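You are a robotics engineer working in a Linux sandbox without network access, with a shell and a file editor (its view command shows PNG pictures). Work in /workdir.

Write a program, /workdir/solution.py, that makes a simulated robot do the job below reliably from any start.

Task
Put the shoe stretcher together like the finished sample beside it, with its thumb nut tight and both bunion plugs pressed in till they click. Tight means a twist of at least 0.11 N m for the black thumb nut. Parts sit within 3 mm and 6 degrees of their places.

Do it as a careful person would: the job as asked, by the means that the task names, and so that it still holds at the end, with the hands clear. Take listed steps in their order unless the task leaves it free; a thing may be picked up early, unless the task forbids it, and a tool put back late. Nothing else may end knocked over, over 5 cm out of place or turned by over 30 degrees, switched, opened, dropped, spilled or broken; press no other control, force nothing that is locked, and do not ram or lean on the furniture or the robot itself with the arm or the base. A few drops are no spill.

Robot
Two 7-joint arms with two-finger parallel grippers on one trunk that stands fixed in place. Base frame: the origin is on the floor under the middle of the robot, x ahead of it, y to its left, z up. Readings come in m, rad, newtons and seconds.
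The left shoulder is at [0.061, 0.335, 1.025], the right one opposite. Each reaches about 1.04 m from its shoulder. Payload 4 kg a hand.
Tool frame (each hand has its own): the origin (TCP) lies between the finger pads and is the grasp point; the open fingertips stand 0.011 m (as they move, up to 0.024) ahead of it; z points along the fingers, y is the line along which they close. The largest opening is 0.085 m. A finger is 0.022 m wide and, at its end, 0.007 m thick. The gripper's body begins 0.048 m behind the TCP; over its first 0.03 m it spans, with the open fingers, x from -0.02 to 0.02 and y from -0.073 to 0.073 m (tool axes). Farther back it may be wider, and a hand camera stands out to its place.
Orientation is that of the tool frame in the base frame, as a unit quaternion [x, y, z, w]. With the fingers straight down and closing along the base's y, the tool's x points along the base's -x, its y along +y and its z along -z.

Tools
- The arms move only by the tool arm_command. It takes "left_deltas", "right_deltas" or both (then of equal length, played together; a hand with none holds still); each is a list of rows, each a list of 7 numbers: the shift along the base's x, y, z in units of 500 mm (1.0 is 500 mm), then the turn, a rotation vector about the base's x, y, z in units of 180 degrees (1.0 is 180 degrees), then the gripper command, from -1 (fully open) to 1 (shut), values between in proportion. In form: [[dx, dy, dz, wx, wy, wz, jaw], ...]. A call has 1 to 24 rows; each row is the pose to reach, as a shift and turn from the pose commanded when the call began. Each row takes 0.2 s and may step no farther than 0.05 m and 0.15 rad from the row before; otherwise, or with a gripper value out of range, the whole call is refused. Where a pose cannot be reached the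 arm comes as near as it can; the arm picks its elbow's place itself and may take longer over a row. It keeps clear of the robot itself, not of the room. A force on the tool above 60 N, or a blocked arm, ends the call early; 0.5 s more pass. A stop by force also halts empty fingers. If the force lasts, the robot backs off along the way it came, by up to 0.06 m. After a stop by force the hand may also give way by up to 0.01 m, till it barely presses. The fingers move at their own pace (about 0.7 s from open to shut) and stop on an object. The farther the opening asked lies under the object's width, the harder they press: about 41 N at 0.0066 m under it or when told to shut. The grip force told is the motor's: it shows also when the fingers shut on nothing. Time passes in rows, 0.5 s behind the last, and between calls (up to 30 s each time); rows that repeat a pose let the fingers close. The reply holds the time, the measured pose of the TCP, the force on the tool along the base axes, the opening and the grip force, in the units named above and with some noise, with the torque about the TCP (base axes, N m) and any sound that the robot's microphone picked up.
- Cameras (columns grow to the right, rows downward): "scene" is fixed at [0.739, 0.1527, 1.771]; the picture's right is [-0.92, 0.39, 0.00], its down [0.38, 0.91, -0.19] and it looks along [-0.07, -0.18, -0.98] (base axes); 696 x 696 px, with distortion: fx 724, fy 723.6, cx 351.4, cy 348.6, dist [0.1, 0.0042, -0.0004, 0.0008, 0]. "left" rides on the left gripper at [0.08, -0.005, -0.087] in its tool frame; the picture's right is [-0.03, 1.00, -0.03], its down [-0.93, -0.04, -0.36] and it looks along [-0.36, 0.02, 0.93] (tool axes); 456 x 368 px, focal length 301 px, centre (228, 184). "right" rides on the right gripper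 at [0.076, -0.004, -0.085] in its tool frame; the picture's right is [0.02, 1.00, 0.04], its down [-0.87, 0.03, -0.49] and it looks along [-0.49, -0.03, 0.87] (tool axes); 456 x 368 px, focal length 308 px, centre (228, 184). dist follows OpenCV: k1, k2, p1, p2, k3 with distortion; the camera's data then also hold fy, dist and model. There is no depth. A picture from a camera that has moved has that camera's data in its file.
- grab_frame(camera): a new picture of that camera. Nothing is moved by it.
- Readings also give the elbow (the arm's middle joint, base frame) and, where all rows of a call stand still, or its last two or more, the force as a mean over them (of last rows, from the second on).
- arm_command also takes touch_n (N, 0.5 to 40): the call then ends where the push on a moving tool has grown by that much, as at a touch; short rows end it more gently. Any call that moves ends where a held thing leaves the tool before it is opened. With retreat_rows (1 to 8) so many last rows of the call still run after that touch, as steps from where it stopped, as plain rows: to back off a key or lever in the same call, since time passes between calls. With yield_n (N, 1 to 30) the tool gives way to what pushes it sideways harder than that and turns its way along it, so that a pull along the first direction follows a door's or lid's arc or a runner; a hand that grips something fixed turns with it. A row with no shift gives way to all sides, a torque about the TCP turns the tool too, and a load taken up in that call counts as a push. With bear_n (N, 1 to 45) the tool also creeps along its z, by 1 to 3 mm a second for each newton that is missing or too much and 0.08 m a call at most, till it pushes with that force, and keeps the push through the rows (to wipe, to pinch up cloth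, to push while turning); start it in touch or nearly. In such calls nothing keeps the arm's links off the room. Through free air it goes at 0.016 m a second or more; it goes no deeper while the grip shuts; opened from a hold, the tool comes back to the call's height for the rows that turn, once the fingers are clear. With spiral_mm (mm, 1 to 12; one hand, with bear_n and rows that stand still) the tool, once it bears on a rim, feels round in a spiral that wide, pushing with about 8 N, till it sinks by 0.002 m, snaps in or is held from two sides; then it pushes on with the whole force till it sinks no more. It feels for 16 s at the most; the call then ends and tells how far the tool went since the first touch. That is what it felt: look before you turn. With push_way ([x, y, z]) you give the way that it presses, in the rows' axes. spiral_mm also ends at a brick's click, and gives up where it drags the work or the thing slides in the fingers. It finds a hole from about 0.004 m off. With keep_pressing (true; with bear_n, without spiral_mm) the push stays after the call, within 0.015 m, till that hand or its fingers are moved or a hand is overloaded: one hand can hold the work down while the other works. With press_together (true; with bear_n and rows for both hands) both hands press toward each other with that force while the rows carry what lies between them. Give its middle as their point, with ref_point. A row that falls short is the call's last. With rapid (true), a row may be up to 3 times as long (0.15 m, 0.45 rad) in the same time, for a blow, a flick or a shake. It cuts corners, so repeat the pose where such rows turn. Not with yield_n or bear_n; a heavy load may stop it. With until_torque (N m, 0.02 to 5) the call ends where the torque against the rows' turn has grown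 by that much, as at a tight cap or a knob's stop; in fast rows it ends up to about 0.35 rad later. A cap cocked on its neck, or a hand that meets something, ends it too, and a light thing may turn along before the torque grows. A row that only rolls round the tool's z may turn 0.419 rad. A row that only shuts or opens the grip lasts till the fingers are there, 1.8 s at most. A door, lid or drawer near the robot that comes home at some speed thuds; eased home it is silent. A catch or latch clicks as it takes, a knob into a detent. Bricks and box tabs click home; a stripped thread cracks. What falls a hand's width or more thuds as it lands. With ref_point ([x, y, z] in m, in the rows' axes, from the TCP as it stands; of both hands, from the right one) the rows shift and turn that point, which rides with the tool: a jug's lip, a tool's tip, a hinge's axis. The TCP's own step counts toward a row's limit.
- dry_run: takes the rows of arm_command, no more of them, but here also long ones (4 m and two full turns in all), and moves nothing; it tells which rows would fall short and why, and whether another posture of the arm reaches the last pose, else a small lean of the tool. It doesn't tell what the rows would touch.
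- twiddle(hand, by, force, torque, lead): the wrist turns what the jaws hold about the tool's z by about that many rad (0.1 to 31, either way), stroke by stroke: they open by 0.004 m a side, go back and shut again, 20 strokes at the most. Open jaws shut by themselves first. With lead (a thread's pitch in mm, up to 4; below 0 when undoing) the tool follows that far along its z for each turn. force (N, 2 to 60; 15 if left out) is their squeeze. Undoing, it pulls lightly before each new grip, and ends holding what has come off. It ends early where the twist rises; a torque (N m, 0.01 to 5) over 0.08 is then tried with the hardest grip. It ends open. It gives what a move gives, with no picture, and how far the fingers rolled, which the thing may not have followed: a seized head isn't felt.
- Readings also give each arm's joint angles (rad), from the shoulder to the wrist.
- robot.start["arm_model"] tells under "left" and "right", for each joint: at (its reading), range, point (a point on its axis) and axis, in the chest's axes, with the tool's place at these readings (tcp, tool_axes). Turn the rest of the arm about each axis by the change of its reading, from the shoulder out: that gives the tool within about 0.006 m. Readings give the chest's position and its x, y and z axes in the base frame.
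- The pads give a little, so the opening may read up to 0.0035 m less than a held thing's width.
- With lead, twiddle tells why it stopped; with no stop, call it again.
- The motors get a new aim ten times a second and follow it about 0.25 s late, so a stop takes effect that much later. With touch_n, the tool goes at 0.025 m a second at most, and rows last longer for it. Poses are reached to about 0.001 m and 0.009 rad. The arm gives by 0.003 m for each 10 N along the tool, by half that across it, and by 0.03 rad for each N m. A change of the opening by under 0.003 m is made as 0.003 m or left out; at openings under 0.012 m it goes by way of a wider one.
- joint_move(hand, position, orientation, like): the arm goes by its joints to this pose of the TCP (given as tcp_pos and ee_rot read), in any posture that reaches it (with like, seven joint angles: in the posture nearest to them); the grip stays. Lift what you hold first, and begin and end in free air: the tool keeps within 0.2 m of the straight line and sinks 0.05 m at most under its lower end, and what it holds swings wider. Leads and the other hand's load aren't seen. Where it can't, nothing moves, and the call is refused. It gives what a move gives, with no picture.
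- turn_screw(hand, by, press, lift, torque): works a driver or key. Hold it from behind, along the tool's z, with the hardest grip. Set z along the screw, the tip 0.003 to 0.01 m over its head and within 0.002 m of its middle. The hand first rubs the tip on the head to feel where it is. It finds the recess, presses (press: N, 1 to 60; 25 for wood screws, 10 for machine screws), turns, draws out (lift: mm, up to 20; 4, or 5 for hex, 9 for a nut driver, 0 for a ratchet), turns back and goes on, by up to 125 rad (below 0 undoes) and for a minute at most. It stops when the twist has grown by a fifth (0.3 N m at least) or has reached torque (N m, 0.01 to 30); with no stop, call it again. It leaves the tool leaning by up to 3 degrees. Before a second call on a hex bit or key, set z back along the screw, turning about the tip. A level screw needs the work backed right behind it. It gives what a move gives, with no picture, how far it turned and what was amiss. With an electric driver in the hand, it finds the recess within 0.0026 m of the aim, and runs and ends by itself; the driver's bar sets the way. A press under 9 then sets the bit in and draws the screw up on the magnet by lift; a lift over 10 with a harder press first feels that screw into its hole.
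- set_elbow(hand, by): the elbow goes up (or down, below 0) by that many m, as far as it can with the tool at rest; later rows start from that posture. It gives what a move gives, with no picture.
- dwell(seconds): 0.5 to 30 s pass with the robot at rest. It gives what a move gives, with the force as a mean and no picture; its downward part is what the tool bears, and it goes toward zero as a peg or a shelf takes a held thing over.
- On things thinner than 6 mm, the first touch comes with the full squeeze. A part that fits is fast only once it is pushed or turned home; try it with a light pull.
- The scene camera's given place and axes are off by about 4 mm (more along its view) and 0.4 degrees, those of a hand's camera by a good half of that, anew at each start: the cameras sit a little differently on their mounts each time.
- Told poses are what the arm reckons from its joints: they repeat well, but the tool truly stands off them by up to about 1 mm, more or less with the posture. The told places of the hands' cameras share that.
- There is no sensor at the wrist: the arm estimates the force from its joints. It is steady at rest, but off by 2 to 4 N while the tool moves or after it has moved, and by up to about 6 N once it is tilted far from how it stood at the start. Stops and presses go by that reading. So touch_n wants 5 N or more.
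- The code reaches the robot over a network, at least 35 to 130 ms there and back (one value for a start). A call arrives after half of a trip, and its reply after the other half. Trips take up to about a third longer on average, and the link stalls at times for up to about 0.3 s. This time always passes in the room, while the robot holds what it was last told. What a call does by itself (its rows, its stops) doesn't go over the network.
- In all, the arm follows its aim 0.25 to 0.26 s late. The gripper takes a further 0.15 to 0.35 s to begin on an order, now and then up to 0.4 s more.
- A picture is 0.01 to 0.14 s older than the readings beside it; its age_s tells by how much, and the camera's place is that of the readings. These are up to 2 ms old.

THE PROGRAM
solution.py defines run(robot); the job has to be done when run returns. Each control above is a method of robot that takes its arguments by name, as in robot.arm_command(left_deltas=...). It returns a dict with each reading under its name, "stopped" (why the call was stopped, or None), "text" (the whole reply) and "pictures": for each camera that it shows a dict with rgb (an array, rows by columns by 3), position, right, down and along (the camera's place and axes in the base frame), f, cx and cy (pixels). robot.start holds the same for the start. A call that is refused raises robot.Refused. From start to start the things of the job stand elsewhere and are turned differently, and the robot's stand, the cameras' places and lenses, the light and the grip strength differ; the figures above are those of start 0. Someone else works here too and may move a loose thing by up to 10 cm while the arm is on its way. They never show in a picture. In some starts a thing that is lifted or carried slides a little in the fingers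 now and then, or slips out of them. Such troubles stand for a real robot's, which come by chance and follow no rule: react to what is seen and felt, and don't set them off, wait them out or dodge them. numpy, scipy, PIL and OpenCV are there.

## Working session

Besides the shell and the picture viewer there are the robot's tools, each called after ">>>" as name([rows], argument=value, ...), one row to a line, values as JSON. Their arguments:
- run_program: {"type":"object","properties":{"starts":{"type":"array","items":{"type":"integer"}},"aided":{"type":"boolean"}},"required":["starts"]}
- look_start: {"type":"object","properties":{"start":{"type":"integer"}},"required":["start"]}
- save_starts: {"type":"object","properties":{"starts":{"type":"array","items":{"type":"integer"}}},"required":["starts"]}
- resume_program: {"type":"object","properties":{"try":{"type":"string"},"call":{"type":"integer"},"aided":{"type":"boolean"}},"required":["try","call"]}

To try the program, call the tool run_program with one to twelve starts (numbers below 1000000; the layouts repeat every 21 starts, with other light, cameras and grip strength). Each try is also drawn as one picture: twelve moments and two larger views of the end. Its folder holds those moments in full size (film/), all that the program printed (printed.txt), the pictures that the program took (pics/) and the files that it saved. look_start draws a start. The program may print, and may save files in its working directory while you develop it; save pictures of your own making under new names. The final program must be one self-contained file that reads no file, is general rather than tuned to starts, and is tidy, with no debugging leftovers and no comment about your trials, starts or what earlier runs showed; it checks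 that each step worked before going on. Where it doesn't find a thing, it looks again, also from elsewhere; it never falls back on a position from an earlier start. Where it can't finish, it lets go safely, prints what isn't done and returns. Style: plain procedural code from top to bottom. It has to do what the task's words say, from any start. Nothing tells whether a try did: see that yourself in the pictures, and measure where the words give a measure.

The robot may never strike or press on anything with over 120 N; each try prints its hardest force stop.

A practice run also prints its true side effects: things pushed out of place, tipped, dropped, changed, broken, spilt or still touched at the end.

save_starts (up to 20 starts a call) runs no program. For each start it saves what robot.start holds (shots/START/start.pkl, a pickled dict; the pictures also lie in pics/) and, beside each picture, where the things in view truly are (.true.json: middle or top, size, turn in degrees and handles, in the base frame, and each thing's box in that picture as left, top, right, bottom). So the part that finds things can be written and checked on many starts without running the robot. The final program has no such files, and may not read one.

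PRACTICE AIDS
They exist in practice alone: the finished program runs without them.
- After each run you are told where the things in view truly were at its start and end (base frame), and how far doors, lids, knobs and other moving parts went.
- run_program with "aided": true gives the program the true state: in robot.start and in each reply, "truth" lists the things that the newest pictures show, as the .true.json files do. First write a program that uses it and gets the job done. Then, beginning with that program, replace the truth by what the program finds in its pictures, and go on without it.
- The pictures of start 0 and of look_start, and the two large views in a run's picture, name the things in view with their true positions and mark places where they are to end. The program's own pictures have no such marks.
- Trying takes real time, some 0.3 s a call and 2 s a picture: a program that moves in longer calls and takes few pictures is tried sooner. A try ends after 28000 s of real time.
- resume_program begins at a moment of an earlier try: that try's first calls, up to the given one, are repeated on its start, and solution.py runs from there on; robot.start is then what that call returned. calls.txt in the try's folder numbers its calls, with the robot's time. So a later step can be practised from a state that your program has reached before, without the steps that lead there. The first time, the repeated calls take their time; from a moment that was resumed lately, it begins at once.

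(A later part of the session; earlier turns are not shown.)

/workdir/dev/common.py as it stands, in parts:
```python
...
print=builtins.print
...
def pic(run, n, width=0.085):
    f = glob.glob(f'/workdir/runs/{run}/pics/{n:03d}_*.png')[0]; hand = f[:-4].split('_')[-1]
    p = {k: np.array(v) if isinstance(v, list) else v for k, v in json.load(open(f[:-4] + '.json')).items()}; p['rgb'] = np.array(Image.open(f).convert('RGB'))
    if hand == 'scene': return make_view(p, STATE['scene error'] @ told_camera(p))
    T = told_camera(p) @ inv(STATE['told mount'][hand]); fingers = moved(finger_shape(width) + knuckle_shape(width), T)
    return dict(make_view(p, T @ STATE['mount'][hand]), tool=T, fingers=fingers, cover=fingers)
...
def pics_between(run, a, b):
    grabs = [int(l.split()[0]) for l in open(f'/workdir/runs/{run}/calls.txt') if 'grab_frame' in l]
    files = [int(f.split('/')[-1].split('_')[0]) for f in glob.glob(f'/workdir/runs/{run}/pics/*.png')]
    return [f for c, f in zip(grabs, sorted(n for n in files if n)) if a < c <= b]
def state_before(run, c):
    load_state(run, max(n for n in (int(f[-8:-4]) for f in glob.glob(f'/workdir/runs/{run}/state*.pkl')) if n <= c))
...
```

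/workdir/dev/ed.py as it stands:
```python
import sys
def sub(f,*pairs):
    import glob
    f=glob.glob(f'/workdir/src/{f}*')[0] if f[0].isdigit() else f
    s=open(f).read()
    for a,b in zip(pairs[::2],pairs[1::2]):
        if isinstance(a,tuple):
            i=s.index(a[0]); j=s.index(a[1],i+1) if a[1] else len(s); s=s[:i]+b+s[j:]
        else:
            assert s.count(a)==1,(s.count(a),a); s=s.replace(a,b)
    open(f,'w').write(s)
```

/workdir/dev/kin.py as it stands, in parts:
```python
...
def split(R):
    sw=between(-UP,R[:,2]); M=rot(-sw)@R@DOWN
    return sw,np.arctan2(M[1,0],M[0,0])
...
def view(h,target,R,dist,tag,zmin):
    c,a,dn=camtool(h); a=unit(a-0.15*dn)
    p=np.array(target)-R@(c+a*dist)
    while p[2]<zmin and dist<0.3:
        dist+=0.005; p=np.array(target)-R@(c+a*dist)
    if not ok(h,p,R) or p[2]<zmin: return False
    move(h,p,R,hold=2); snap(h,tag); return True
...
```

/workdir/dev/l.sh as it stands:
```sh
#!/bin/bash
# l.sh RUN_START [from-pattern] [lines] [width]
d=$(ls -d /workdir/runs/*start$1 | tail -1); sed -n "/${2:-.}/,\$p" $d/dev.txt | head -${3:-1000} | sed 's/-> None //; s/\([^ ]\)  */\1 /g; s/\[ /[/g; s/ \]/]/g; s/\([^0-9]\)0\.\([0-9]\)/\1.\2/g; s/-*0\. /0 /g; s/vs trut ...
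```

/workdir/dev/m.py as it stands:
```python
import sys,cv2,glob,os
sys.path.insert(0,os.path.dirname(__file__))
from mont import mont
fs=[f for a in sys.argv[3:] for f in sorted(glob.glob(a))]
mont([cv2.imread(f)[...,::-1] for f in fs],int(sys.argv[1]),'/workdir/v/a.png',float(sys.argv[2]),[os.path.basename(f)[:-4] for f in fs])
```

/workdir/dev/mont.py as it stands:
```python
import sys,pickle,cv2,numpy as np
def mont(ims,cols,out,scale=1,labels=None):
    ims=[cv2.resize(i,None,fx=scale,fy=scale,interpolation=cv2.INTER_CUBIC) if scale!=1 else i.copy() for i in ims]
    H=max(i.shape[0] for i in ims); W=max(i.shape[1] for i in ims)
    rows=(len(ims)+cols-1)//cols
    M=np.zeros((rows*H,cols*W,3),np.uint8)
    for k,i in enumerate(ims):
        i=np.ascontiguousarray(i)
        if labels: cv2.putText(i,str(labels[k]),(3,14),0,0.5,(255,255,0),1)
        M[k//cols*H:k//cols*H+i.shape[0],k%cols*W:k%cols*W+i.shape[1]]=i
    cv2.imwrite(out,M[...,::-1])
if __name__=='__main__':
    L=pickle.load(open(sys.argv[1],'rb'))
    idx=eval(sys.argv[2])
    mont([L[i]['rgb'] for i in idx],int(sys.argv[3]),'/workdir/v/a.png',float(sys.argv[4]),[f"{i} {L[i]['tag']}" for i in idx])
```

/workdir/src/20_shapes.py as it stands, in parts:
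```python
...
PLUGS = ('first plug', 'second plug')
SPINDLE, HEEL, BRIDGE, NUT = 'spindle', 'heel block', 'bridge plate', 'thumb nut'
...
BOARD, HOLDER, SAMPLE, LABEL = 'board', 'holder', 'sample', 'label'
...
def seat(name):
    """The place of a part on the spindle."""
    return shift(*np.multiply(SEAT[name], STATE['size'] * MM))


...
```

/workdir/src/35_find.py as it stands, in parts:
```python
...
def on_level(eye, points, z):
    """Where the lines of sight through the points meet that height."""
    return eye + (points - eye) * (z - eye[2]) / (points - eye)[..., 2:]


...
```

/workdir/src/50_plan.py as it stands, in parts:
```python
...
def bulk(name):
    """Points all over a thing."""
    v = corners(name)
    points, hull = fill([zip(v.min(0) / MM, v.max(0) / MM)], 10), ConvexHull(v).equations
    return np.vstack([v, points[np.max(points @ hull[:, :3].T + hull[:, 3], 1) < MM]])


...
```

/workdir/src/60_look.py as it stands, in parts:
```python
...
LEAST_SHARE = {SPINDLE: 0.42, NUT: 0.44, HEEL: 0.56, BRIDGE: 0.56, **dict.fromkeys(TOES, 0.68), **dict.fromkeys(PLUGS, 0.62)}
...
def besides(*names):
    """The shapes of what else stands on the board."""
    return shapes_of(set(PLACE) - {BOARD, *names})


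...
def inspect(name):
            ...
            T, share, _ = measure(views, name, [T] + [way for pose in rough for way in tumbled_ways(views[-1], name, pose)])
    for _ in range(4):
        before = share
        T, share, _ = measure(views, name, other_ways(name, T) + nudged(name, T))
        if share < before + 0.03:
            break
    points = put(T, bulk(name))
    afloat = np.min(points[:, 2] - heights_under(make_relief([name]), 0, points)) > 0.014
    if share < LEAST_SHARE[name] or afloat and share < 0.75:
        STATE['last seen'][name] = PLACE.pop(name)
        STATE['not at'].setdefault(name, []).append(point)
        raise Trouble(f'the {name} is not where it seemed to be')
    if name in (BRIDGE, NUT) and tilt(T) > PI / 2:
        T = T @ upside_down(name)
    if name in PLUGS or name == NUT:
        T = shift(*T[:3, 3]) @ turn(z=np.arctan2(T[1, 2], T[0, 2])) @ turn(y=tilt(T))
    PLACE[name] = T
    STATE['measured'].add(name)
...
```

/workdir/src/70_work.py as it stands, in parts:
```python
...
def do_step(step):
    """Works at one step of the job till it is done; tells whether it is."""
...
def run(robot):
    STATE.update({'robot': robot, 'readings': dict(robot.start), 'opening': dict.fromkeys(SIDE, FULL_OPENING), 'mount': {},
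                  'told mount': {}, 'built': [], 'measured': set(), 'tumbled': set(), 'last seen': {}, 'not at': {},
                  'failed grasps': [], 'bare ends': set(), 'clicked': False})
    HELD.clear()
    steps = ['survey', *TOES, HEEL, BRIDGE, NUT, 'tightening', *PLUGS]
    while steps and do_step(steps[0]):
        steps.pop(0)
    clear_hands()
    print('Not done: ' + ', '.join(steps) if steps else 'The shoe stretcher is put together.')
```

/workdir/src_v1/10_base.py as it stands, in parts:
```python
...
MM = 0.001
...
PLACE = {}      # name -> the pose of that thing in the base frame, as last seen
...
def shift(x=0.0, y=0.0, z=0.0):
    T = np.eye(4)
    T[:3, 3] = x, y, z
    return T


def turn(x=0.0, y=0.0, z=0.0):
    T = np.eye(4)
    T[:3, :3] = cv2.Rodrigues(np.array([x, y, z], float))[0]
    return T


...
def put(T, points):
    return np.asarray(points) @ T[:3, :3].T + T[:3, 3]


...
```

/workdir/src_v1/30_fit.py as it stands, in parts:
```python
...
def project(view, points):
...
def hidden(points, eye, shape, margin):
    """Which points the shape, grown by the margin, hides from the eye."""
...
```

View /workdir/v/a.png

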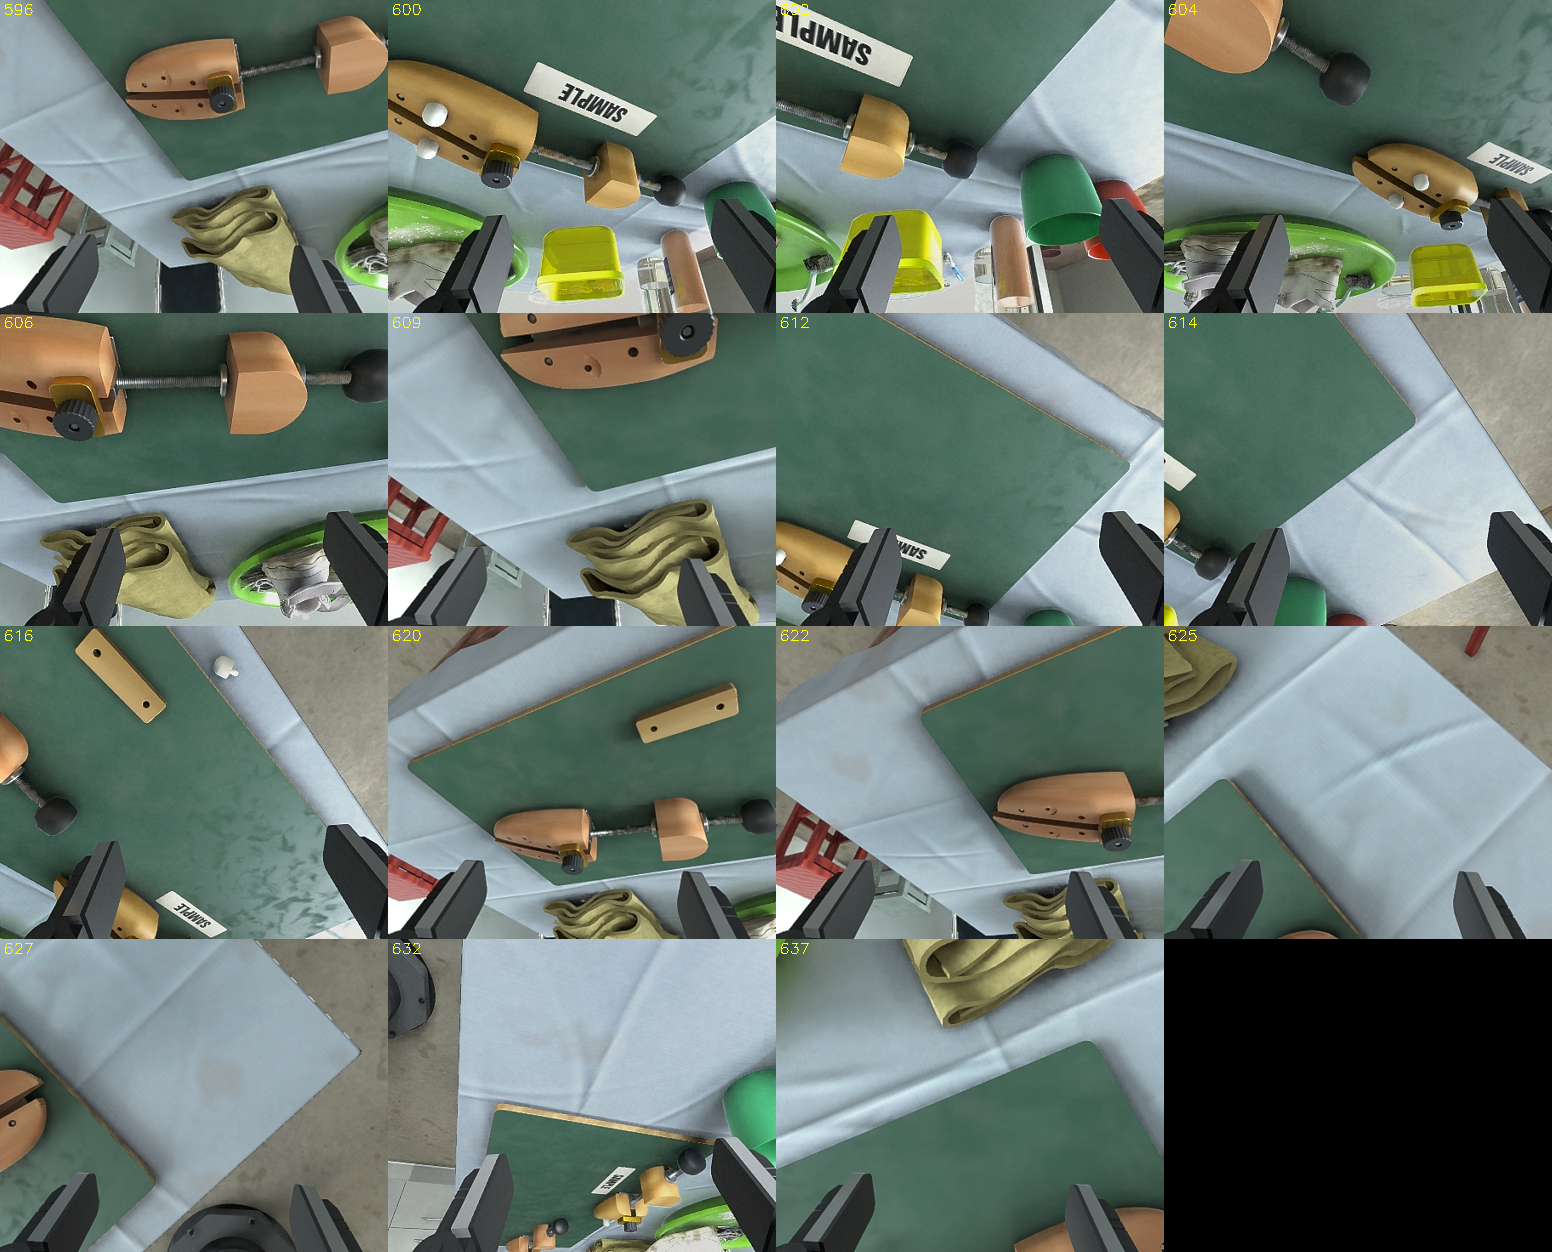

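```bash
cd /workdir && python3 - <<'E'
exec(open('/workdir/dev/common.py').read())
run='035_start511009'
fs=sorted(glob.glob(f'runs/{run}/pics/*scene.png'),key=lambda f:int(f.split('/')[-1].split('_')[0]))
k=[i for i,f in enumerate(fs) if '593_' in f][0]
ims=[np.array(Image.open(f).convert('RGB')) for f in fs[k-1:k+1]]
mont(ims,2,'v/a.png',1.1)
E
grep -n "TEST drop first" -B22 runs/035_start511009/dev.txt | cut -c1-200
```

```text
232- sight_spindle(thumb nut) -> None share 0.72 moved [ 0.4 -1.1  1.7] r[-0.  -0.  -0.6] o091
233- lower 8N -> False left [-0.1  0.   0. ] dF [-0.1  0.7  0.6] #484
234-   #485 twiddle right [ 695.7 -120.7  811.9] r[-70.2 165.2   0.5] F[ 0.5 -0.5 -0.4] M[-0.01  0.05  0.  ] q[ 0.435  1.082  0.349  0.845 -0.332  1.25  -2.499] ['fingers rolled: 15.359', 'strokes: 6'
235-   #486 twiddle right [ 694.4 -120.8  810.9] r[-39.7 175.2   0.7] F[-0.9  0.7 -0.2] M[-0.16 -0.01 -0.17] q[ 0.485  1.098  0.497  0.852 -0.469  1.274 -2.794] ['fingers rolled: 12.915', 'strokes: 5'
236-   #487 twiddle right [ 694.2 -121.3  810.2] r[-176.8   27.9   -0.9] F[-0.4  2.1 -0.9] M[-0.39 -0.02  0.  ] q[ 0.328  1.063  0.047  0.864 -0.058  1.199 -0.597] ['fingers rolled: 7.871', 'strokes: 
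237-   stroke 0.05 [-3.6 -2.7  0.2]
238-The thumb nut stands a twist of 0.40 N m.
239- try_twist(right) -> True
240- off_seat(thumb nut) #496 t=1052.5 real=1303
241-  sight_spindle(thumb nut) -> None share 0.75 moved [ 3.1 -4.8  0.2] r[-0.  -0.  -0.8] o092
242- off_seat -> [ 0.4 -0.2  0.7] r[-0.8 -1.5  0.1] share 0.76 moved [ 0.4 -0.2 -3.5] r[-0.8 -1.5  0.1] o093
243- sight_spindle(bridge plate) -> None share 0.78 moved [-2.   2.4 -0.1] r[-0.  -0.  -0.2] o094
244-tighten_nut -> True
245-fit_part(first plug) #512 t=1087.4 real=1334
246- note_missing() -> .
247- inspect(first plug) #514 t=1097.0 real=1340
248-  measure(first plug) -> ([611.6 -40.5 739. ] r[-115.1   22.7  115.6], 0.9235, 1) share 0.92 moved [-1.   7.4 -0.4] r[-5.4 -0.2  0.3] o095
249-  measure(first plug) -> ([611.6 -40.5 739. ] r[-115.4   23.5  116.3], 0.9293, 1) share 0.93 moved [-0.  -2.3  0.9] r[-0.2 -0.   0.9] o096
250- inspect -> .
251- take(right, first plug, G<[18.8  0.  13.2] r[  -0.  -109.5   -0. ] c0.4 o33>) #521 t=1105.6 real=1351
252-  lower 8N -> False left [-0.3 -0.3 -0. ] dF [-0.8 -0.3  1. ] #533
253- take -> None share 0.93 moved [-0.2 -0.  -0.1] r[-0. -0. -0.] o097
254:  TEST drop first plug [ 688.9 -147.9  806.1] r[  -1.5  -30.5 -101. ]
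```

View /workdir/v/a.png

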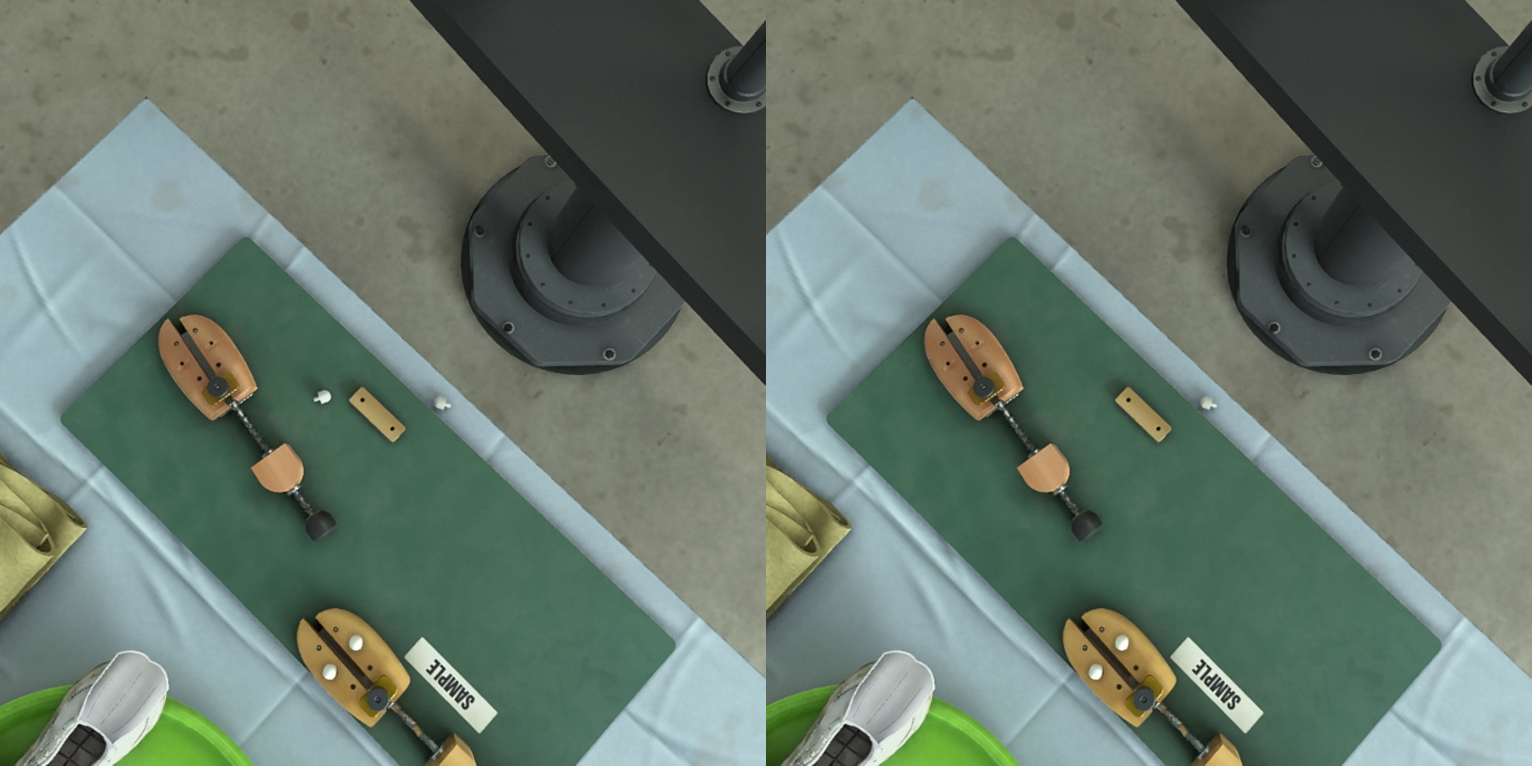

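```bash
cd /workdir && dev/l.sh 511009 "TEST .* first plug" 900 150 | grep -v "note_missing() -> .$" | grep -v "RAISED\|clear_hands\|not where" | sed -n '20,100p'
```

```text
  measure(first plug) -> ([791.1 433.2 747.2] r[-61.8 -117.2 35.4], .2774, 1) share .28 moved [.1 1.4 1.5] r[.1 -.1 0.] o109
fit_part(first plug) #708 t=1580.5
 inspect(first plug) #753 t=1702.6
  measure(first plug) -> ([446.3 331.8 721.1] r[124.5 6.5 -124.1], .1583, 1) share .16 moved [5.7 -5. .5] r[-.1 .2 -.1] o110
  measure(first plug) -> ([463.2 409.7 734.4] r[-40.8 85.5 39.3], .1638, 1) share .16 moved [-4.8 -2.8 4.3] r[-.5 2.2 0.] o111
  measure(first plug) -> ([464.2 385.8 756.3] r[119.6 -108.5 34.1], .3195, 1) share .32 moved [.8 2.1 0.] r[-.7 .7 .1] o112
  measure(first plug) -> ([463.7 384.3 756.9] r[118.9 -108.9 34.], .3185, 1) share .32 moved [1.7 -1.9 .3] r[-.4 .2 .5] o113
fit_part(first plug) #762 t=1727.2
 inspect(first plug) #808 t=1855.5
  measure(first plug) -> ([584.6 475.2 726.] r[-9.6 88.5 10.1], .1271, 1) share .13 moved [.8 -2.3 -.1] r[-2.2 -1.2 .2] o114
  measure(first plug) -> ([518.8 460.3 737.7] r[62.4 77.7 -58.7], .2643, 1) share .26 moved [.3 -.2 3.2] r[4. 3.7 0.] o115
  measure(first plug) -> ([572. 463.5 737.6] r[-59.8 39.5 68.9], .1963, 1) share .20 moved [6.7 -1.6 -0.] r[-.4 .1 .1] o116
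  measure(first plug) -> ([568.5 465.1 743.8] r[64.9 75.5 -61.2], .1837, 1) share .18 moved [-5. -3.4 3.2] r[3.8 3.1 .3] o117
fit_part(first plug) #817 t=1878.9
 inspect(first plug) #862 t=2001.7
  measure(first plug) -> ([541.4 471.3 732.8] r[-3.8 89.4 5.6], .1608, 1) share .16 moved [-3.1 -2.9 2.5] r[-.4 -.6 1.1] o118
  measure(first plug) -> ([554.1 467.7 739.] r[124.8 6.5 -123.3], .2083, 1) share .21 moved [1.9 -1.8 .2] r[.4 .7 .2] o119
  measure(first plug) -> ([552. 458.1 738.5] r[-42.3 38.2 88.2], .2347, 1) share .23 moved [5.3 -1.4 -0.] r[.1 .1 0.] o120
  measure(first plug) -> ([551.5 460.9 735.] r[-41.7 35.2 79.4], .2487, 1) share .25 moved [4.5 .4 -.1] r[-8.2 -1.6 -.1] o121
fit_part(first plug) #871 t=2025.5
 inspect(first plug) #916 t=2146.2
  measure(first plug) -> ([716.3 -110.5 739.5] r[.4 89.6 -.1], .6556, 1) share .66 moved [-1.5 -7.2 1.1] r[2.6 -.4 .1] o122
  measure(first plug) -> ([716.8 -110.6 739.9] r[2.2 89. -1.9], .7399, 1) share .74 moved [-.4 -.1 .5] r[2.3 -.5 0.] o123
  measure(first plug) -> ([717.1 -110.4 740.] r[4.2 88.6 -3.7], .7595, 1) share .76 moved [-.1 .2 .3] r[2.5 -.4 .1] o124
  measure(first plug) -> ([717.4 -110 741.4] r[5.8 88.7 -5.2], .5547, 1) share .55 moved [1.1 .4 .3] r[2. .1 .1] o125
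fit_part(first plug) #926 t=2168.3
 inspect(first plug) #972 t=2297.0
  measure(first plug) -> ([556.1 391.8 741.5] r[-65.5 -167.3 .1], .0652, 1) share .07 moved [.6 .8 -.6] r[.2 .3 0.] o126
  measure(first plug) -> ([559.5 468.7 737.4] r[125.6 4.9 -124.6], .2535, 1) share .25 moved [.6 -1.6 -1.] r[-.1 .5 -.1] o127
  measure(first plug) -> ([550.2 450.1 741.5] r[-35.3 17.5 60.3], .2352, 1) share .24 moved [1. .1 -0.] r[-1.5 -.6 -.1] o128
  measure(first plug) -> ([551.6 453.3 739.2] r[-35.4 17.6 60.3], .2414, 1) share .24 moved [2.3 -.2 -1.5] r[-.1 .1 -0.] o129
fit_part(first plug) #981 t=2319.1
 inspect(first plug) #1026 t=2440.6
  measure(first plug) -> ([578.3 369.5 736.9] r[-88.6 54.4 88.5], .05855, 1) share .06 moved [1.1 .8 -.9] r[-1. .1 -0.] o130
  measure(first plug) -> ([547.7 461. 741.6] r[-40.3 83.1 40.4], .1514, 1) share .15 moved [-.7 0 1.1] r[-1.5 -.2 0.] o131
  measure(first plug) -> ([548.6 450.1 742.] r[-29.3 34. 104.8], .2737, 1) share .27 moved [.2 0 0.] r[.4 -.5 .2] o132
  measure(first plug) -> ([548.5 450 742.1] r[-30.3 30.9 94.2], .2728, 1) share .27 moved [-.1 -.3 0.] r[-7.3 .9 -0.] o133
fit_part(first plug) #1035 t=2461.2
 inspect(first plug) #1080 t=2582.6
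  measure(first plug) -> ([414.3 652.7 719.] r[121.2 9.5 -123.7], .1273, 1) share .13 moved [7.8 -2.7 .8] r[3. -1.2 .1] o134
  measure(first plug) -> ([413.2 654.1 714.4] r[113.4 7.6 -131.7], .1827, 1) share .18 moved [4.6 -1.5 .7] r[1.2 -7.4 -.1] o135
  measure(first plug) -> ([412.3 654.8 711.9] r[105.6 5.1 -139.2], .2707, 1) share .27 moved [2.6 -.8 .4] r[1.7 -7.1 -0.] o136
  measure(first plug) -> ([412.2 655.1 711.6] r[104.8 4.6 -140.], .2719, 1) share .27 moved [-.3 -.1 -2.4] r[.3 -.8 .1] o137
fit_part(first plug) #1091 t=2603.8
 inspect(first plug) #1139 t=2737.5
  measure(first plug) -> ([704.3 25.4 738.5] r[54.9 77.3 -54.8], .6053, 1) share .61 moved [-.5 2.4 2.] r[3.1 0 .1] o138
  measure(first plug) -> ([704.6 25.2 738.2] r[57.4 77.6 -55.9], .5299, 1) share .53 moved [.2 .2 .2] r[2.2 1.3 .1] o139
  measure(first plug) -> ([695.9 16.6 749.9] r[4.4 -5. 81.2], .8978, 1) share .90 moved [-1.3 -.8 -.9] r[-2.4 1.9 -.7] o140
  measure(first plug) -> ([695.9 16.5 750.7] r[3.2 -5.6 80.6], .7554, 1) share .76 moved [-.3 0 -1.7] r[-1.2 .3 -.5] o141
 inspect -> .
 slide_spindle(first plug) #1146 t=2744.8
  plan_slide(first plug) -> (right, G<[-46.7 0 35.2] r[0 -162.8 -0.] c.4 o25>, .)
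  take(right, spindle, G<[-46.7 0 35.2] r[0 -162.8 -0.] c.4 o25>) #1146 t=2744.8
   lower 8N -> False left [0 -1.2 -.3] dF [.9 -.1 1.1] #1161
  take share .63 moved [-.2 0 -.1] r[0 0 .2] o142
fit_part -> False
Not done: first plug, second plug
END calls 1168 clock 2800.1 real 2803
```

```bash
cd /workdir && python3 dev/m.py 3 0.55 runs/035_start511009/o12[245]* runs/035_start511009/o138* runs/035_start511009/o14[01]*; tail -3 runs/035_start511009/printed.txt; ls runs/035_start511009/film
```

```text
first plug: the first plug is not where it seemed to be
Not done: first plug, second plug
END calls 1168 clock 2800.1 real 2803
00_0s.png
01_97s.png
02_193s.png
03_431s.png
04_656s.png
05_988s.png
06_1274s.png
07_1664s.png
08_1980s.png
09_2283s.png
10_2461s.png
11_2800s.png
```

View /workdir/v/a.png

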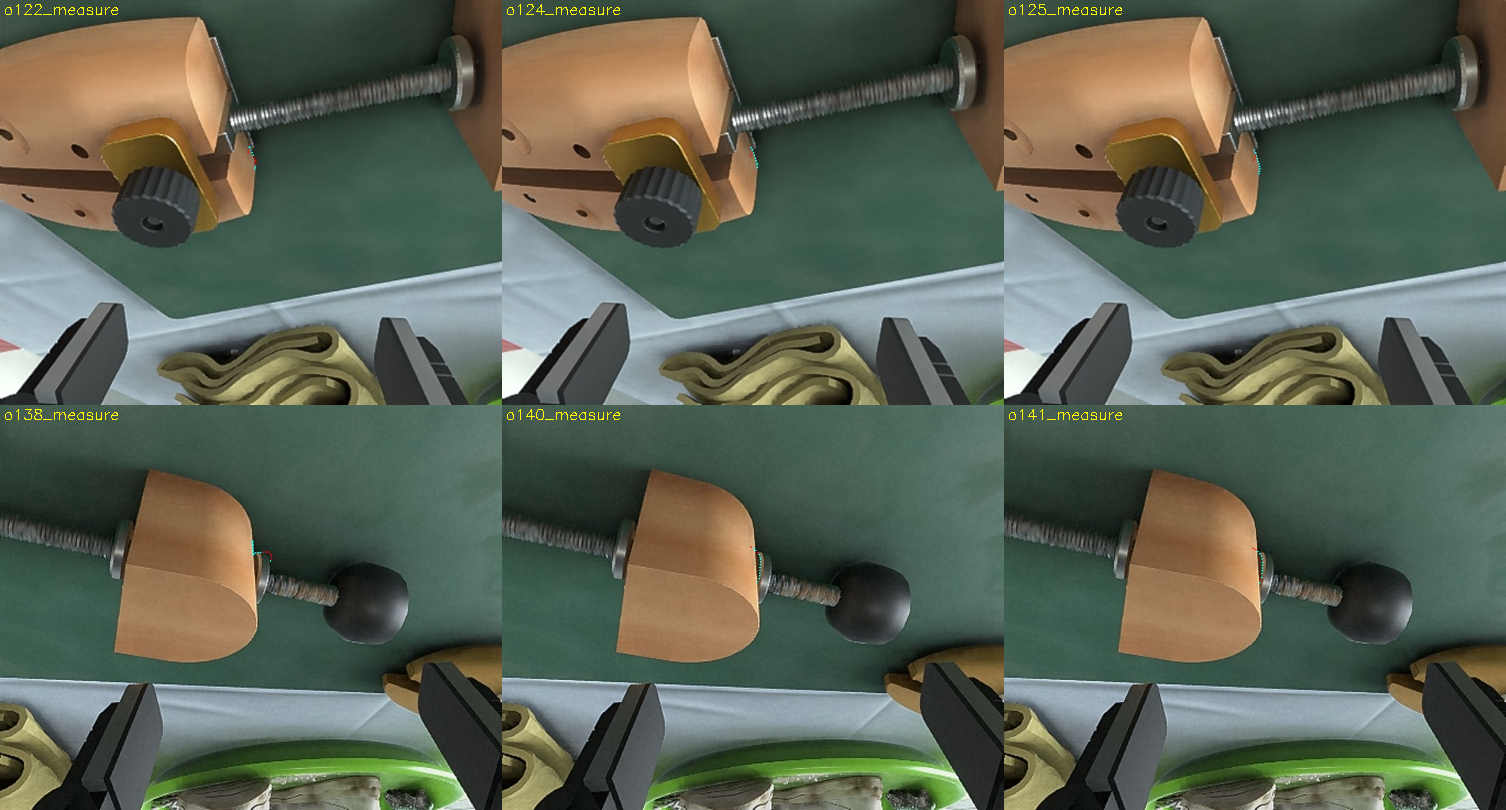

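```bash
cd /workdir && python3 - <<'E'
exec(open('/workdir/dev/common.py').read())
run='035_start511009'
ns=pics_between(run,916,926)+[596,606,620]; state_before(run,916); print(ns)
ims=[]
v=pic(run,ns[2]); ray=v['T'][:3,:3]@np.array([(213-228)/v['f'],(320-184)/v['f'],1]); p=on_level(v['T'][:3,3],v['T'][:3,3]+ray,.727); print(p)
for n in ns:
    v=pic(run,n); u=project(v,p); im=cv2.getRectSubPix(v['rgb'],(80,60),tuple(map(float,u))); ims.append((255*(cv2.resize(im,None,fx=5,fy=5,interpolation=cv2.INTER_CUBIC)/255.)**.7).astype(np.uint8))
mont(ims,3,'v/a.png',0.9)
E
```

```text
[973, 977, 979, 981, 596, 606, 620]
[ 0.9711 -0.1692  0.727 ]
```

View /workdir/v/a.png

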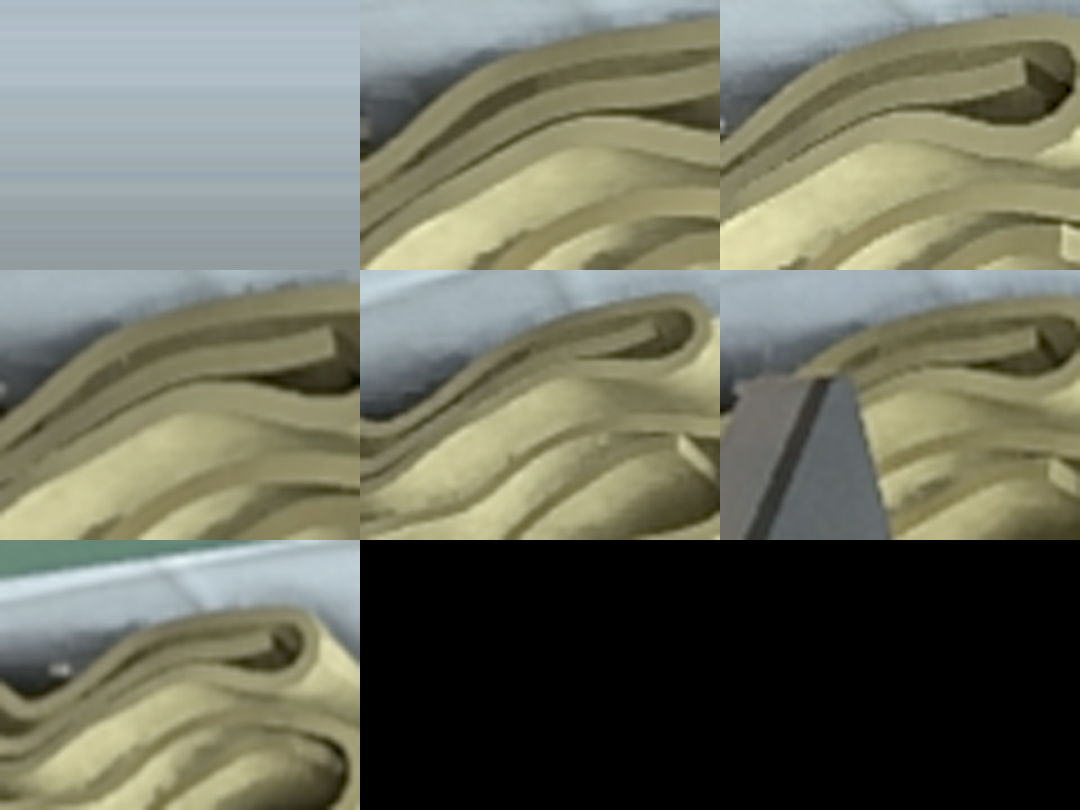

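```bash
cd /workdir && python3 - <<'E'
exec(open('dev/ed.py').read())
sub('60', """    if share < LEAST_SHARE[name] or afloat and share < 0.75:
""", """    buried = min(hidden(points, view['T'][:3, 3], besides(name), -MM).mean() for view in views) > 0.5
    if share < LEAST_SHARE[name] or buried or afloat and share < 0.75:
""")
sub('70', """BRIDGE, NUT, 'tightening', *PLUGS]
    while steps and do_step(steps[0]):
        steps.pop(0)
""", """BRIDGE, NUT, 'tightening']
    while steps and do_step(steps[0]):
        steps.pop(0)
    steps += [plug for plug in PLUGS if steps or not do_step(plug)]
""")
E
cat > /tmp/t4.py <<'E'
exec(open('/workdir/dev/common.py').read())
run='035_start511009'
for c,e,T in ((1091,(1139,1146),shift(.6959,.0165,.7507)@turn(*np.radians([3.2,-5.6,80.6]))),(871,(916,924),shift(.7171,-.1104,.74)@turn(*np.radians([4.2,88.6,-3.7])))):
    state_before(run,c); name=PLUGS[0]; views=[pic(run,n) for n in pics_between(run,*e)]
    points=put(T,bulk(name)); print([hidden(points, view['T'][:3, 3], besides(name), -MM).mean() for view in views],[hidden(points, view['T'][:3, 3], besides(name), 0).mean() for view in views])
    for T in (PLACE[SPINDLE]@seat(name), PLACE[HOLDER]@shift(.026,0,.010)):
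        points=put(T,bulk(name)); print('  ',[hidden(points, view['T'][:3, 3], besides(name), -MM).mean() for view in views],[hidden(points, view['T'][:3, 3], besides(name), 0).mean() for view in views])
E
python3 /tmp/t4.py; dev/s.sh 035_start511008 035_start511006 035_start511005 | cut -c1-330; grep -h "clicked home\|plug is in its" runs/035*/dev.txt | sort | uniq -c
```

```text
[np.float64(0.8214285714285714), np.float64(0.8154761904761905), np.float64(0.8869047619047619)] [np.float64(0.8630952380952381), np.float64(0.8511904761904762), np.float64(0.9107142857142857)]
   [np.float64(0.21428571428571427), np.float64(0.2916666666666667), np.float64(0.19047619047619047)] [np.float64(0.2619047619047619), np.float64(0.39285714285714285), np.float64(0.24404761904761904)]
   [np.float64(0.1488095238095238), np.float64(0.1488095238095238), np.float64(0.1488095238095238)] [np.float64(0.17857142857142858), np.float64(0.17857142857142858), np.float64(0.17857142857142858)]
[np.float64(0.5357142857142857), np.float64(0.9583333333333334), np.float64(0.8095238095238095)] [np.float64(0.6607142857142857), np.float64(1.0), np.float64(0.8988095238095238)]
   [np.float64(0.21428571428571427), np.float64(0.19047619047619047), np.float64(0.3630952380952381)] [np.float64(0.2619047619047619), np.float64(0.24404761904761904), np.float64(0.44642857142857145)]
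   [np.float64(0.1488095238095238), np.float64(0.1488095238095238), np.float64(0.1488095238095238)] [np.float64(0.17857142857142858), np.float64(0.17857142857142858), np.float64(0.17857142857142858)]
== 035_start511008

(long) #16 take:r put_on m[-0.5 0.2 0.6] OFF [0.1 0.7 0.7] r[0.7 -0.2 0.1] s0.91  <<The long toe block is in its place.>>
(short) #65 take:r put_on m[-0.1 -1.4 7.9] OFF [-0. -1.3 0.1] r[-1. -0.4 0. ] s0.96  <<The short toe block is in its place.>>
(heel) #118 take:l put_on m[-1.2 0.3 -1.6] OFF [-1.4 0.4 -1. ] r[0.5 -0. -0.7] s0.85  <<The heel block is in its place.>>
(bridge) #171 take:r lay_down <<bridge plate: TEST bridge plate lost>>
(bridge) #205 take:r put_on m[-2.4 0.1 -0.1] OFF [0.3 0.3 0.5] r[-1.1 1. -1.2] s0.80  <<The bridge plate is in its place.>>
(thumb nut) #260 take:r lay_down <<thumb nut: TEST thumb nut lost>>
(thumb nut) #296 <<thumb nut: the thumb nut is not where it seemed to be>>
(thumb nut) #307 take:r put_on <<thumb nut: the thumb nut has slipped out of the right hand>>
(thumb nut) #345 take:r put_on m[0.7 0.2 9.1] m[0.3 0. 8.9] OFF [0.4 -0.2 4.7] r[0.3 -2.1 0.7] s0.77  <<The thumb nut is in its place.>>
tighten_nut() #407 OFF [0.3 -0.1 4.8] r[0.6 -1.9 1.6] s0.74  <<The thumb nut stands a twist of 0.22 N m.>> try_twist=True OFF [-0. 0.3 0.8] r[2.6 -1.2 0.2] s0.66 
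(first plug) #469 take:r <<first plug: TEST first plug lost>>
(first plug) #500 take:r put_on m[-0.3 0.6 5.8] OFF [0.2 -0. 6.8] r[0.1 0.4 0.2] s0.96  press_home OFF [0.1 -0.1 0.5] r[1.5 -0.8 0. ] s0.95  <<The first plug has clicked home.>>
(second plug) #582 take:r <<second plug: TEST second plug lost>>
(second plug) #614 take:l lay_down
(second plug) #647 take:r put_on m[0.2 0.1 4.8] OFF [-0.2 0. 4.9] r[0.4 0. -0.7] s0.92  press_home OFF [0.1 0. -0.1] r[0.5 0.2 0.3] s0.92  <<The second plug has clicked home.>> <<The shoe stretcher is put together.>> <<END calls 738 clock 1417.9 real 1704>>
== 035_start511006

(long) #16 take:r <<long toe block: the long toe block has been moved>>
(long) #31 take:r put_on m[-1.1 -0.2 0.2] OFF [-0.2 -0.2 1.1] r[-0.3 -0.2 0.3] s0.87  <<The long toe block is in its place.>>
(short) #85 take:r put_on m[0.1 -0.3 8.1] OFF [0.1 -0.8 0.1] r[-0.5 -0.2 0.1] s0.96  <<The short toe block is in its place.>>
(heel) #135 take:l put_on <<heel block: the heel block has slipped out of the left hand>>
(heel) #164 take:l lay_down <<heel block: something is in the way under the heel block>> lay_down <<clearing the left hand: something is in the way under the heel block>>
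(heel) #199 take:l lay_down
(heel) #230 take:r lay_down
(heel) #268 take:l put_on m[-1.1 -0.1 -1.1] OFF [-0.4 -0.2 -0.6] r[0.3 0.1 0.2] s0.92  <<The heel block is in its place.>>
(bridge) #323 take:r lay_down <<bridge plate: TEST bridge plate lost>>
(bridge) #362 take:r put_on m[-0.3 0.3 0.1] OFF [0.5 -0.2 -0.3] r[-0.8 0. 0.4] s0.88  <<The bridge plate is in its place.>>
(thumb nut) #416 take:l <<thumb nut: TEST thumb nut lost>>
(thumb nut) #447 slide_spindle take:r
(thumb nut) #476 take:r put_on m[0. 0.5 5.1] OFF [0.1 -0. 6.6] r[-1.9 0.1 -1. ] s0.84  <<The thumb nut is in its place.>>
tighten_nut() #536 OFF [-0.2 0.1 6.5] r[1.1 1.8 -0.9] s0.77  <<The thumb nut stands a twist of 0.32 N m.>> try_twist=True OFF [0. 0.7 1.2] r[1.1 -1.4 -0. ] s0.68  <<The bridge plate stands 21 degrees askew.>> OFF [-0.8 0.4 0.7] r[1.2 3.3 0.6] s0.72  OFF [0.6 0.3 -0.2] r[0.2 -2.8 -1.6] s0.85  <<The thumb nut stands a twist of 0.2
(first plug) #713 take:r <<first plug: TEST first plug lost>>
(first plug) #744 take:r lay_down
(first plug) #773 take:r put_on m[-0.5 0. 6.3] OFF [0.4 0.1 6.2] r[-0.1 0.4 0.7] s0.97  press_home OFF [0.2 -0. -0.7] r[0.3 -0.4 0.1] s0.93  <<The first plug has clicked home.>>
(second plug) #860 take:l <<second plug: TEST second plug lost>>
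(second plug) #894 take:l put_on m[1.2 1.9 7.1] m[0.1 0.3 4.4] OFF [-0.6 0.2 5.3] r[-0.7 0.2 -0.3] s0.89  press_home OFF [-0. 0.1 0.1] r[-0.4 0.9 -0.1] s0.96  <<The second plug has clicked home.>> <<The shoe stretcher is put together.>> <<END calls 995 clock 2076.4 real 2491>>
== 035_start511005

(long) #16 take:r <<long toe block: the long toe block has been moved>>
(long) #31 take:r put_on <<long toe block: the long toe block has slid in the fingers>> lay_down
(long) #63 take:r put_on m[-0.6 0.1 1.1] OFF [-0.4 -0.4 0.7] r[-0.4 -0.2 -0.3] s0.92  <<The long toe block is in its place.>>
(short) #117 take:r put_on m[0. -0.8 9.3] OFF [0.4 -0.3 0. ] r[0.1 -0.1 -0.1] s0.91  <<The short toe block is in its place.>>
(heel) #174 take:l put_on <<heel block: the heel block has slipped out of the left hand>>
(heel) #203 take:l lay_down
(heel) #233 take:l put_on m[0.6 -0.5 -2.7] OFF [-0.9 0.2 -0.3] r[0.1 -0.1 0.6] s0.86  <<The heel block is in its place.>>
(bridge) #292 take:l lay_down <<bridge plate: TEST bridge plate lost>>
(bridge) #323 take:l put_on m[0.3 0.7 21.7] m[1.4 -0.5 21.7] m[0.7 0.5 21.6] m[0.2 -0.1 21.4] m[0.2 1.6 21.8] m[0.6 -1.6 2. ] OFF [0.3 -0.3 0.3] r[-0.9 -0.4 2.3] s0.75  <<The bridge plate is in its place.>>
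(thumb nut) #432 take:l lay_down <<thumb nut: TEST thumb nut lost>>
(thumb nut) #466 take:l put_on m[-0. -0.6 10.1] m[0.7 -1.2 5.3] OFF [0. -0.1 5.4] r[1.4 -1.8 -0.2] s0.76  <<The thumb nut is in its place.>>
tighten_nut() #526 OFF [0. -0.3 5.3] r[0.8 -1.8 0.1] s0.77  <<The thumb nut stands a twist of 0.26 N m.>> try_twist=True OFF [0.6 -0.3 0.7] r[-1.2 -2.4 -0.9] s0.70 
(first plug) #588 take:r lay_down <<first plug: TEST first plug lost>>
(first plug) #621 take:r put_on m[-0.2 -0.2 8.1] OFF [-0.3 0. 7.2] r[0.5 -1.5 -0.2] s0.93  press_home OFF [-0.5 -0.2 0.4] r[-0.8 -0.2 0. ] s0.94  <<The first plug has clicked home.>>
(second plug) #708 take:l <<second plug: TEST second plug lost>>
(second plug) #743 take:r put_on m[0.7 0.2 7.7] OFF [-0.3 0.2 7.4] r[0.5 -0.3 -0. ] s0.94  press_home OFF [-0.3 -0.1 0.9] r[0.2 0.4 -0.4] s0.91  <<The second plug has clicked home.>> <<The shoe stretcher is put together.>> <<END calls 833 clock 1631.9 real 1996>>
      9 The first plug has clicked home.
      9 The second plug has clicked home.
```

```bash
cd /workdir && dev/l.sh 511006 "fit_part(heel block) #164" 48 200; python3 - <<'E'
exec(open('/workdir/dev/common.py').read())
run='035_start511006'
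ns=pics_between(run,164,210); print(ns)
fs=[glob.glob(f'runs/{run}/pics/{n:03d}_*.png')[0] for n in ns]
ims=[cv2.resize(np.array(Image.open(f).convert('RGB')),(456,368)) for f in fs]
mont(ims,4,'v/a.png',0.85,[str(n) for n in ns])
E
sed -n '183,199p' runs/035_start511006/calls.txt | cut -c1-200
```

```text
fit_part(heel) #164 t=302.8
 note_missing() -> . +heel [581. 308.]
 inspect(heel) #165 t=302.8
  measure(heel) -> ([581.1 310.5 734.2] r[0 0 -112.5], .3692, 1) share .37 moved [-.4 .2 0.] r[0 0 -.1] o038
  measure(heel) -> ([581.1 310.5 734.2] r[0 0 -112.6], .3717, 1) share .37 moved [.1 .1 .3] r[0 0 -.1] o039
  measure(heel) -> ([603.6 302.6 757.3] r[-115.1 22.6 115.2], .8932, 1) share .89 moved [.3 -.4 -.1] r[0 0 .2] o040
  measure(heel) -> ([603.6 302.6 757.3] r[-115.2 22.6 115.2], .8947, 1) share .89 moved [0 .9 2.3] r[0 0 -0.] o041
 inspect -> .
 plan_stopover(heel, [0 0 0.] r[0 90 0.], [603.6 302.6 757.3] r[-115.2 22.6 115.2]) -> (left, G<[-3.7 13.8 27.3] r[84.7 35.8 35.8] c1.8 o66>, [599.3 283.4 758.2] r[125.3 4.2 -125.3])
 take(left, heel, G<[-3.7 13.8 27.3] r[84.7 35.8 35.8] c1.8 o66>) #173 t=312.7
  lower 8N -> False left [-.6 -.3 -.3] dF [-.3 -.3 .4] #186
 take share .84 moved [-.1 .5 -.1] r[0 0 -0.] o042
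 lay_down(left, [599.3 283.4 758.2] r[125.3 4.2 -125.3]) #190 t=365.2
  lower 6N -> True left [.1 4.2 22.6] dF [2. -6.2 -13.2] #192
 lay_down -> RAISED
fit_part -> RAISED
heel: something is in the way under the heel block
clear_hands() #192 t=368.9
 plan_stopover(heel, [603.2 302.2 757.6] r[-115.3 22.5 115.2], [603.2 302.2 757.6] r[-115.3 22.5 115.2]) -> (left, G<[-3.4 14.4 27.3] r[84.9 35.8 35.7] c.0 o0>, [596.5 299.2 758.2] r[-117.5 18.9 117.4
 lay_down(left, [596.5 299.2 758.2] r[-117.5 18.9 117.4]) #192 t=368.9
  lower 6N -> True left [1. -1. 22.4] dF [1.2 3.2 -9.3] #194
 lay_down -> RAISED
clearing the left hand: something is in the way under the heel
 lower 6N -> True left [-.1 .1 46.3] dF [.1 1.1 .1] #195
fit_part(heel) #199 t=382.8
 note_missing() -> .
 inspect(heel) #200 t=382.8
  measure(heel) -> ([594.1 299.8 778.9] r[-118.7 17.1 115.2], .1681, 1) share .17 moved [-1.1 -.3 3.5] r[0 1.6 -1.7] o043
  measure(heel) -> ([571.1 306.4 735.] r[0 0 -107.9], .3569, 1) share .38 moved [-.3 .4 -.4] r[1.1 1.5 -.3] o044
  measure(heel) -> ([594.5 300.2 757.5] r[-117.5 18.5 117.6], .8913, 1) share .89 moved [-7.9 6.5 8.4] r[-9.9 -12.6 3.] o045
  measure(heel) -> ([594.5 300.2 757.5] r[-117.5 18.5 117.6], .8911, 1) share .89 moved [-2.5 0 0.] r[0 0 -0.] o046
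 inspect -> .
 plan_stopover(heel, [0 0 0.] r[0 90 0.], [594.5 300.2 757.5] r[-117.5 18.5 117.6]) -> (left, G<[-3.7 -13.8 27.3] r[-84.7 35.8 -35.8] c1.8 o66>, [599.4 283.3 758.2] r[125.3 4.2 -125.3])
 take(left, heel, G<[-3.7 -13.8 27.3] r[-84.7 35.8 -35.8] c1.8 o66>) #207 t=391.2
  lower 8N -> False left [-.4 .2 -.7] dF [-.8 .7 .4] #221
 take share .90 moved [.3 .1 .3] r[0 0 0.] o047
 lay_down(left, [599.4 283.3 758.2] r[125.3 4.2 -125.3]) #225 t=450.7
  lower 6N -> True left [0 .1 2.3] dF [-.5 1.1 2.4] #227
fit_part -> False
fit_part(heel) #230 t=460.5
 note_missing() -> .
 inspect(heel) #234 t=472.3
  measure(heel) -> ([596.9 282.5 757.3] r[125.2 3.8 -124.9], .8057, 1) share .81 moved [.1 .6 2.6] r[-.2 .3 .4] o048
  measure(heel) -> ([596.9 282.5 757.3] r[125.2 3.8 -124.9], .8069, 1) share .81 moved [2.5 0 0.] r[0 0 -0.] o049
 inspect -> .
 plan_stopover(heel, [0 0 0.] r[0 0 0.], [596.9 282.5 757.3] r[125.2 3.8 -124.9]) -> (right, G<[-3.5 0 40.9] r[165.8 0 70.1] c1.9 o68>, [600 282.7 735.] r[0 0 33.8])
 take(right, heel, G<[-3.5 0 40.9] r[165.8 0 70.1] c1.9 o68>) #242 t=481.2
  lower 8N -> False left [.3 -.5 -.2] dF [.2 .1 .1] #258
[193, 197, 199, 201, 204, 206, 209, 230, 233, 235, 237]
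183 351.9 s arm_command
184 352.9 s arm_command
185 353.9 s arm_command
186 354.9 s arm_command
187 358.9 s arm_command
188 360.6 s arm_command
189 362.2 s arm_command
190 363.4 s arm_command
191 365.2 s arm_command
192 367.5 s arm_command
193 368.9 s arm_command
194 371.5 s arm_command
195 372.7 s arm_command
196 373.9 s arm_command
197 375.5 s arm_command
198 377.5 s arm_command
199 378.8 s arm_command
```

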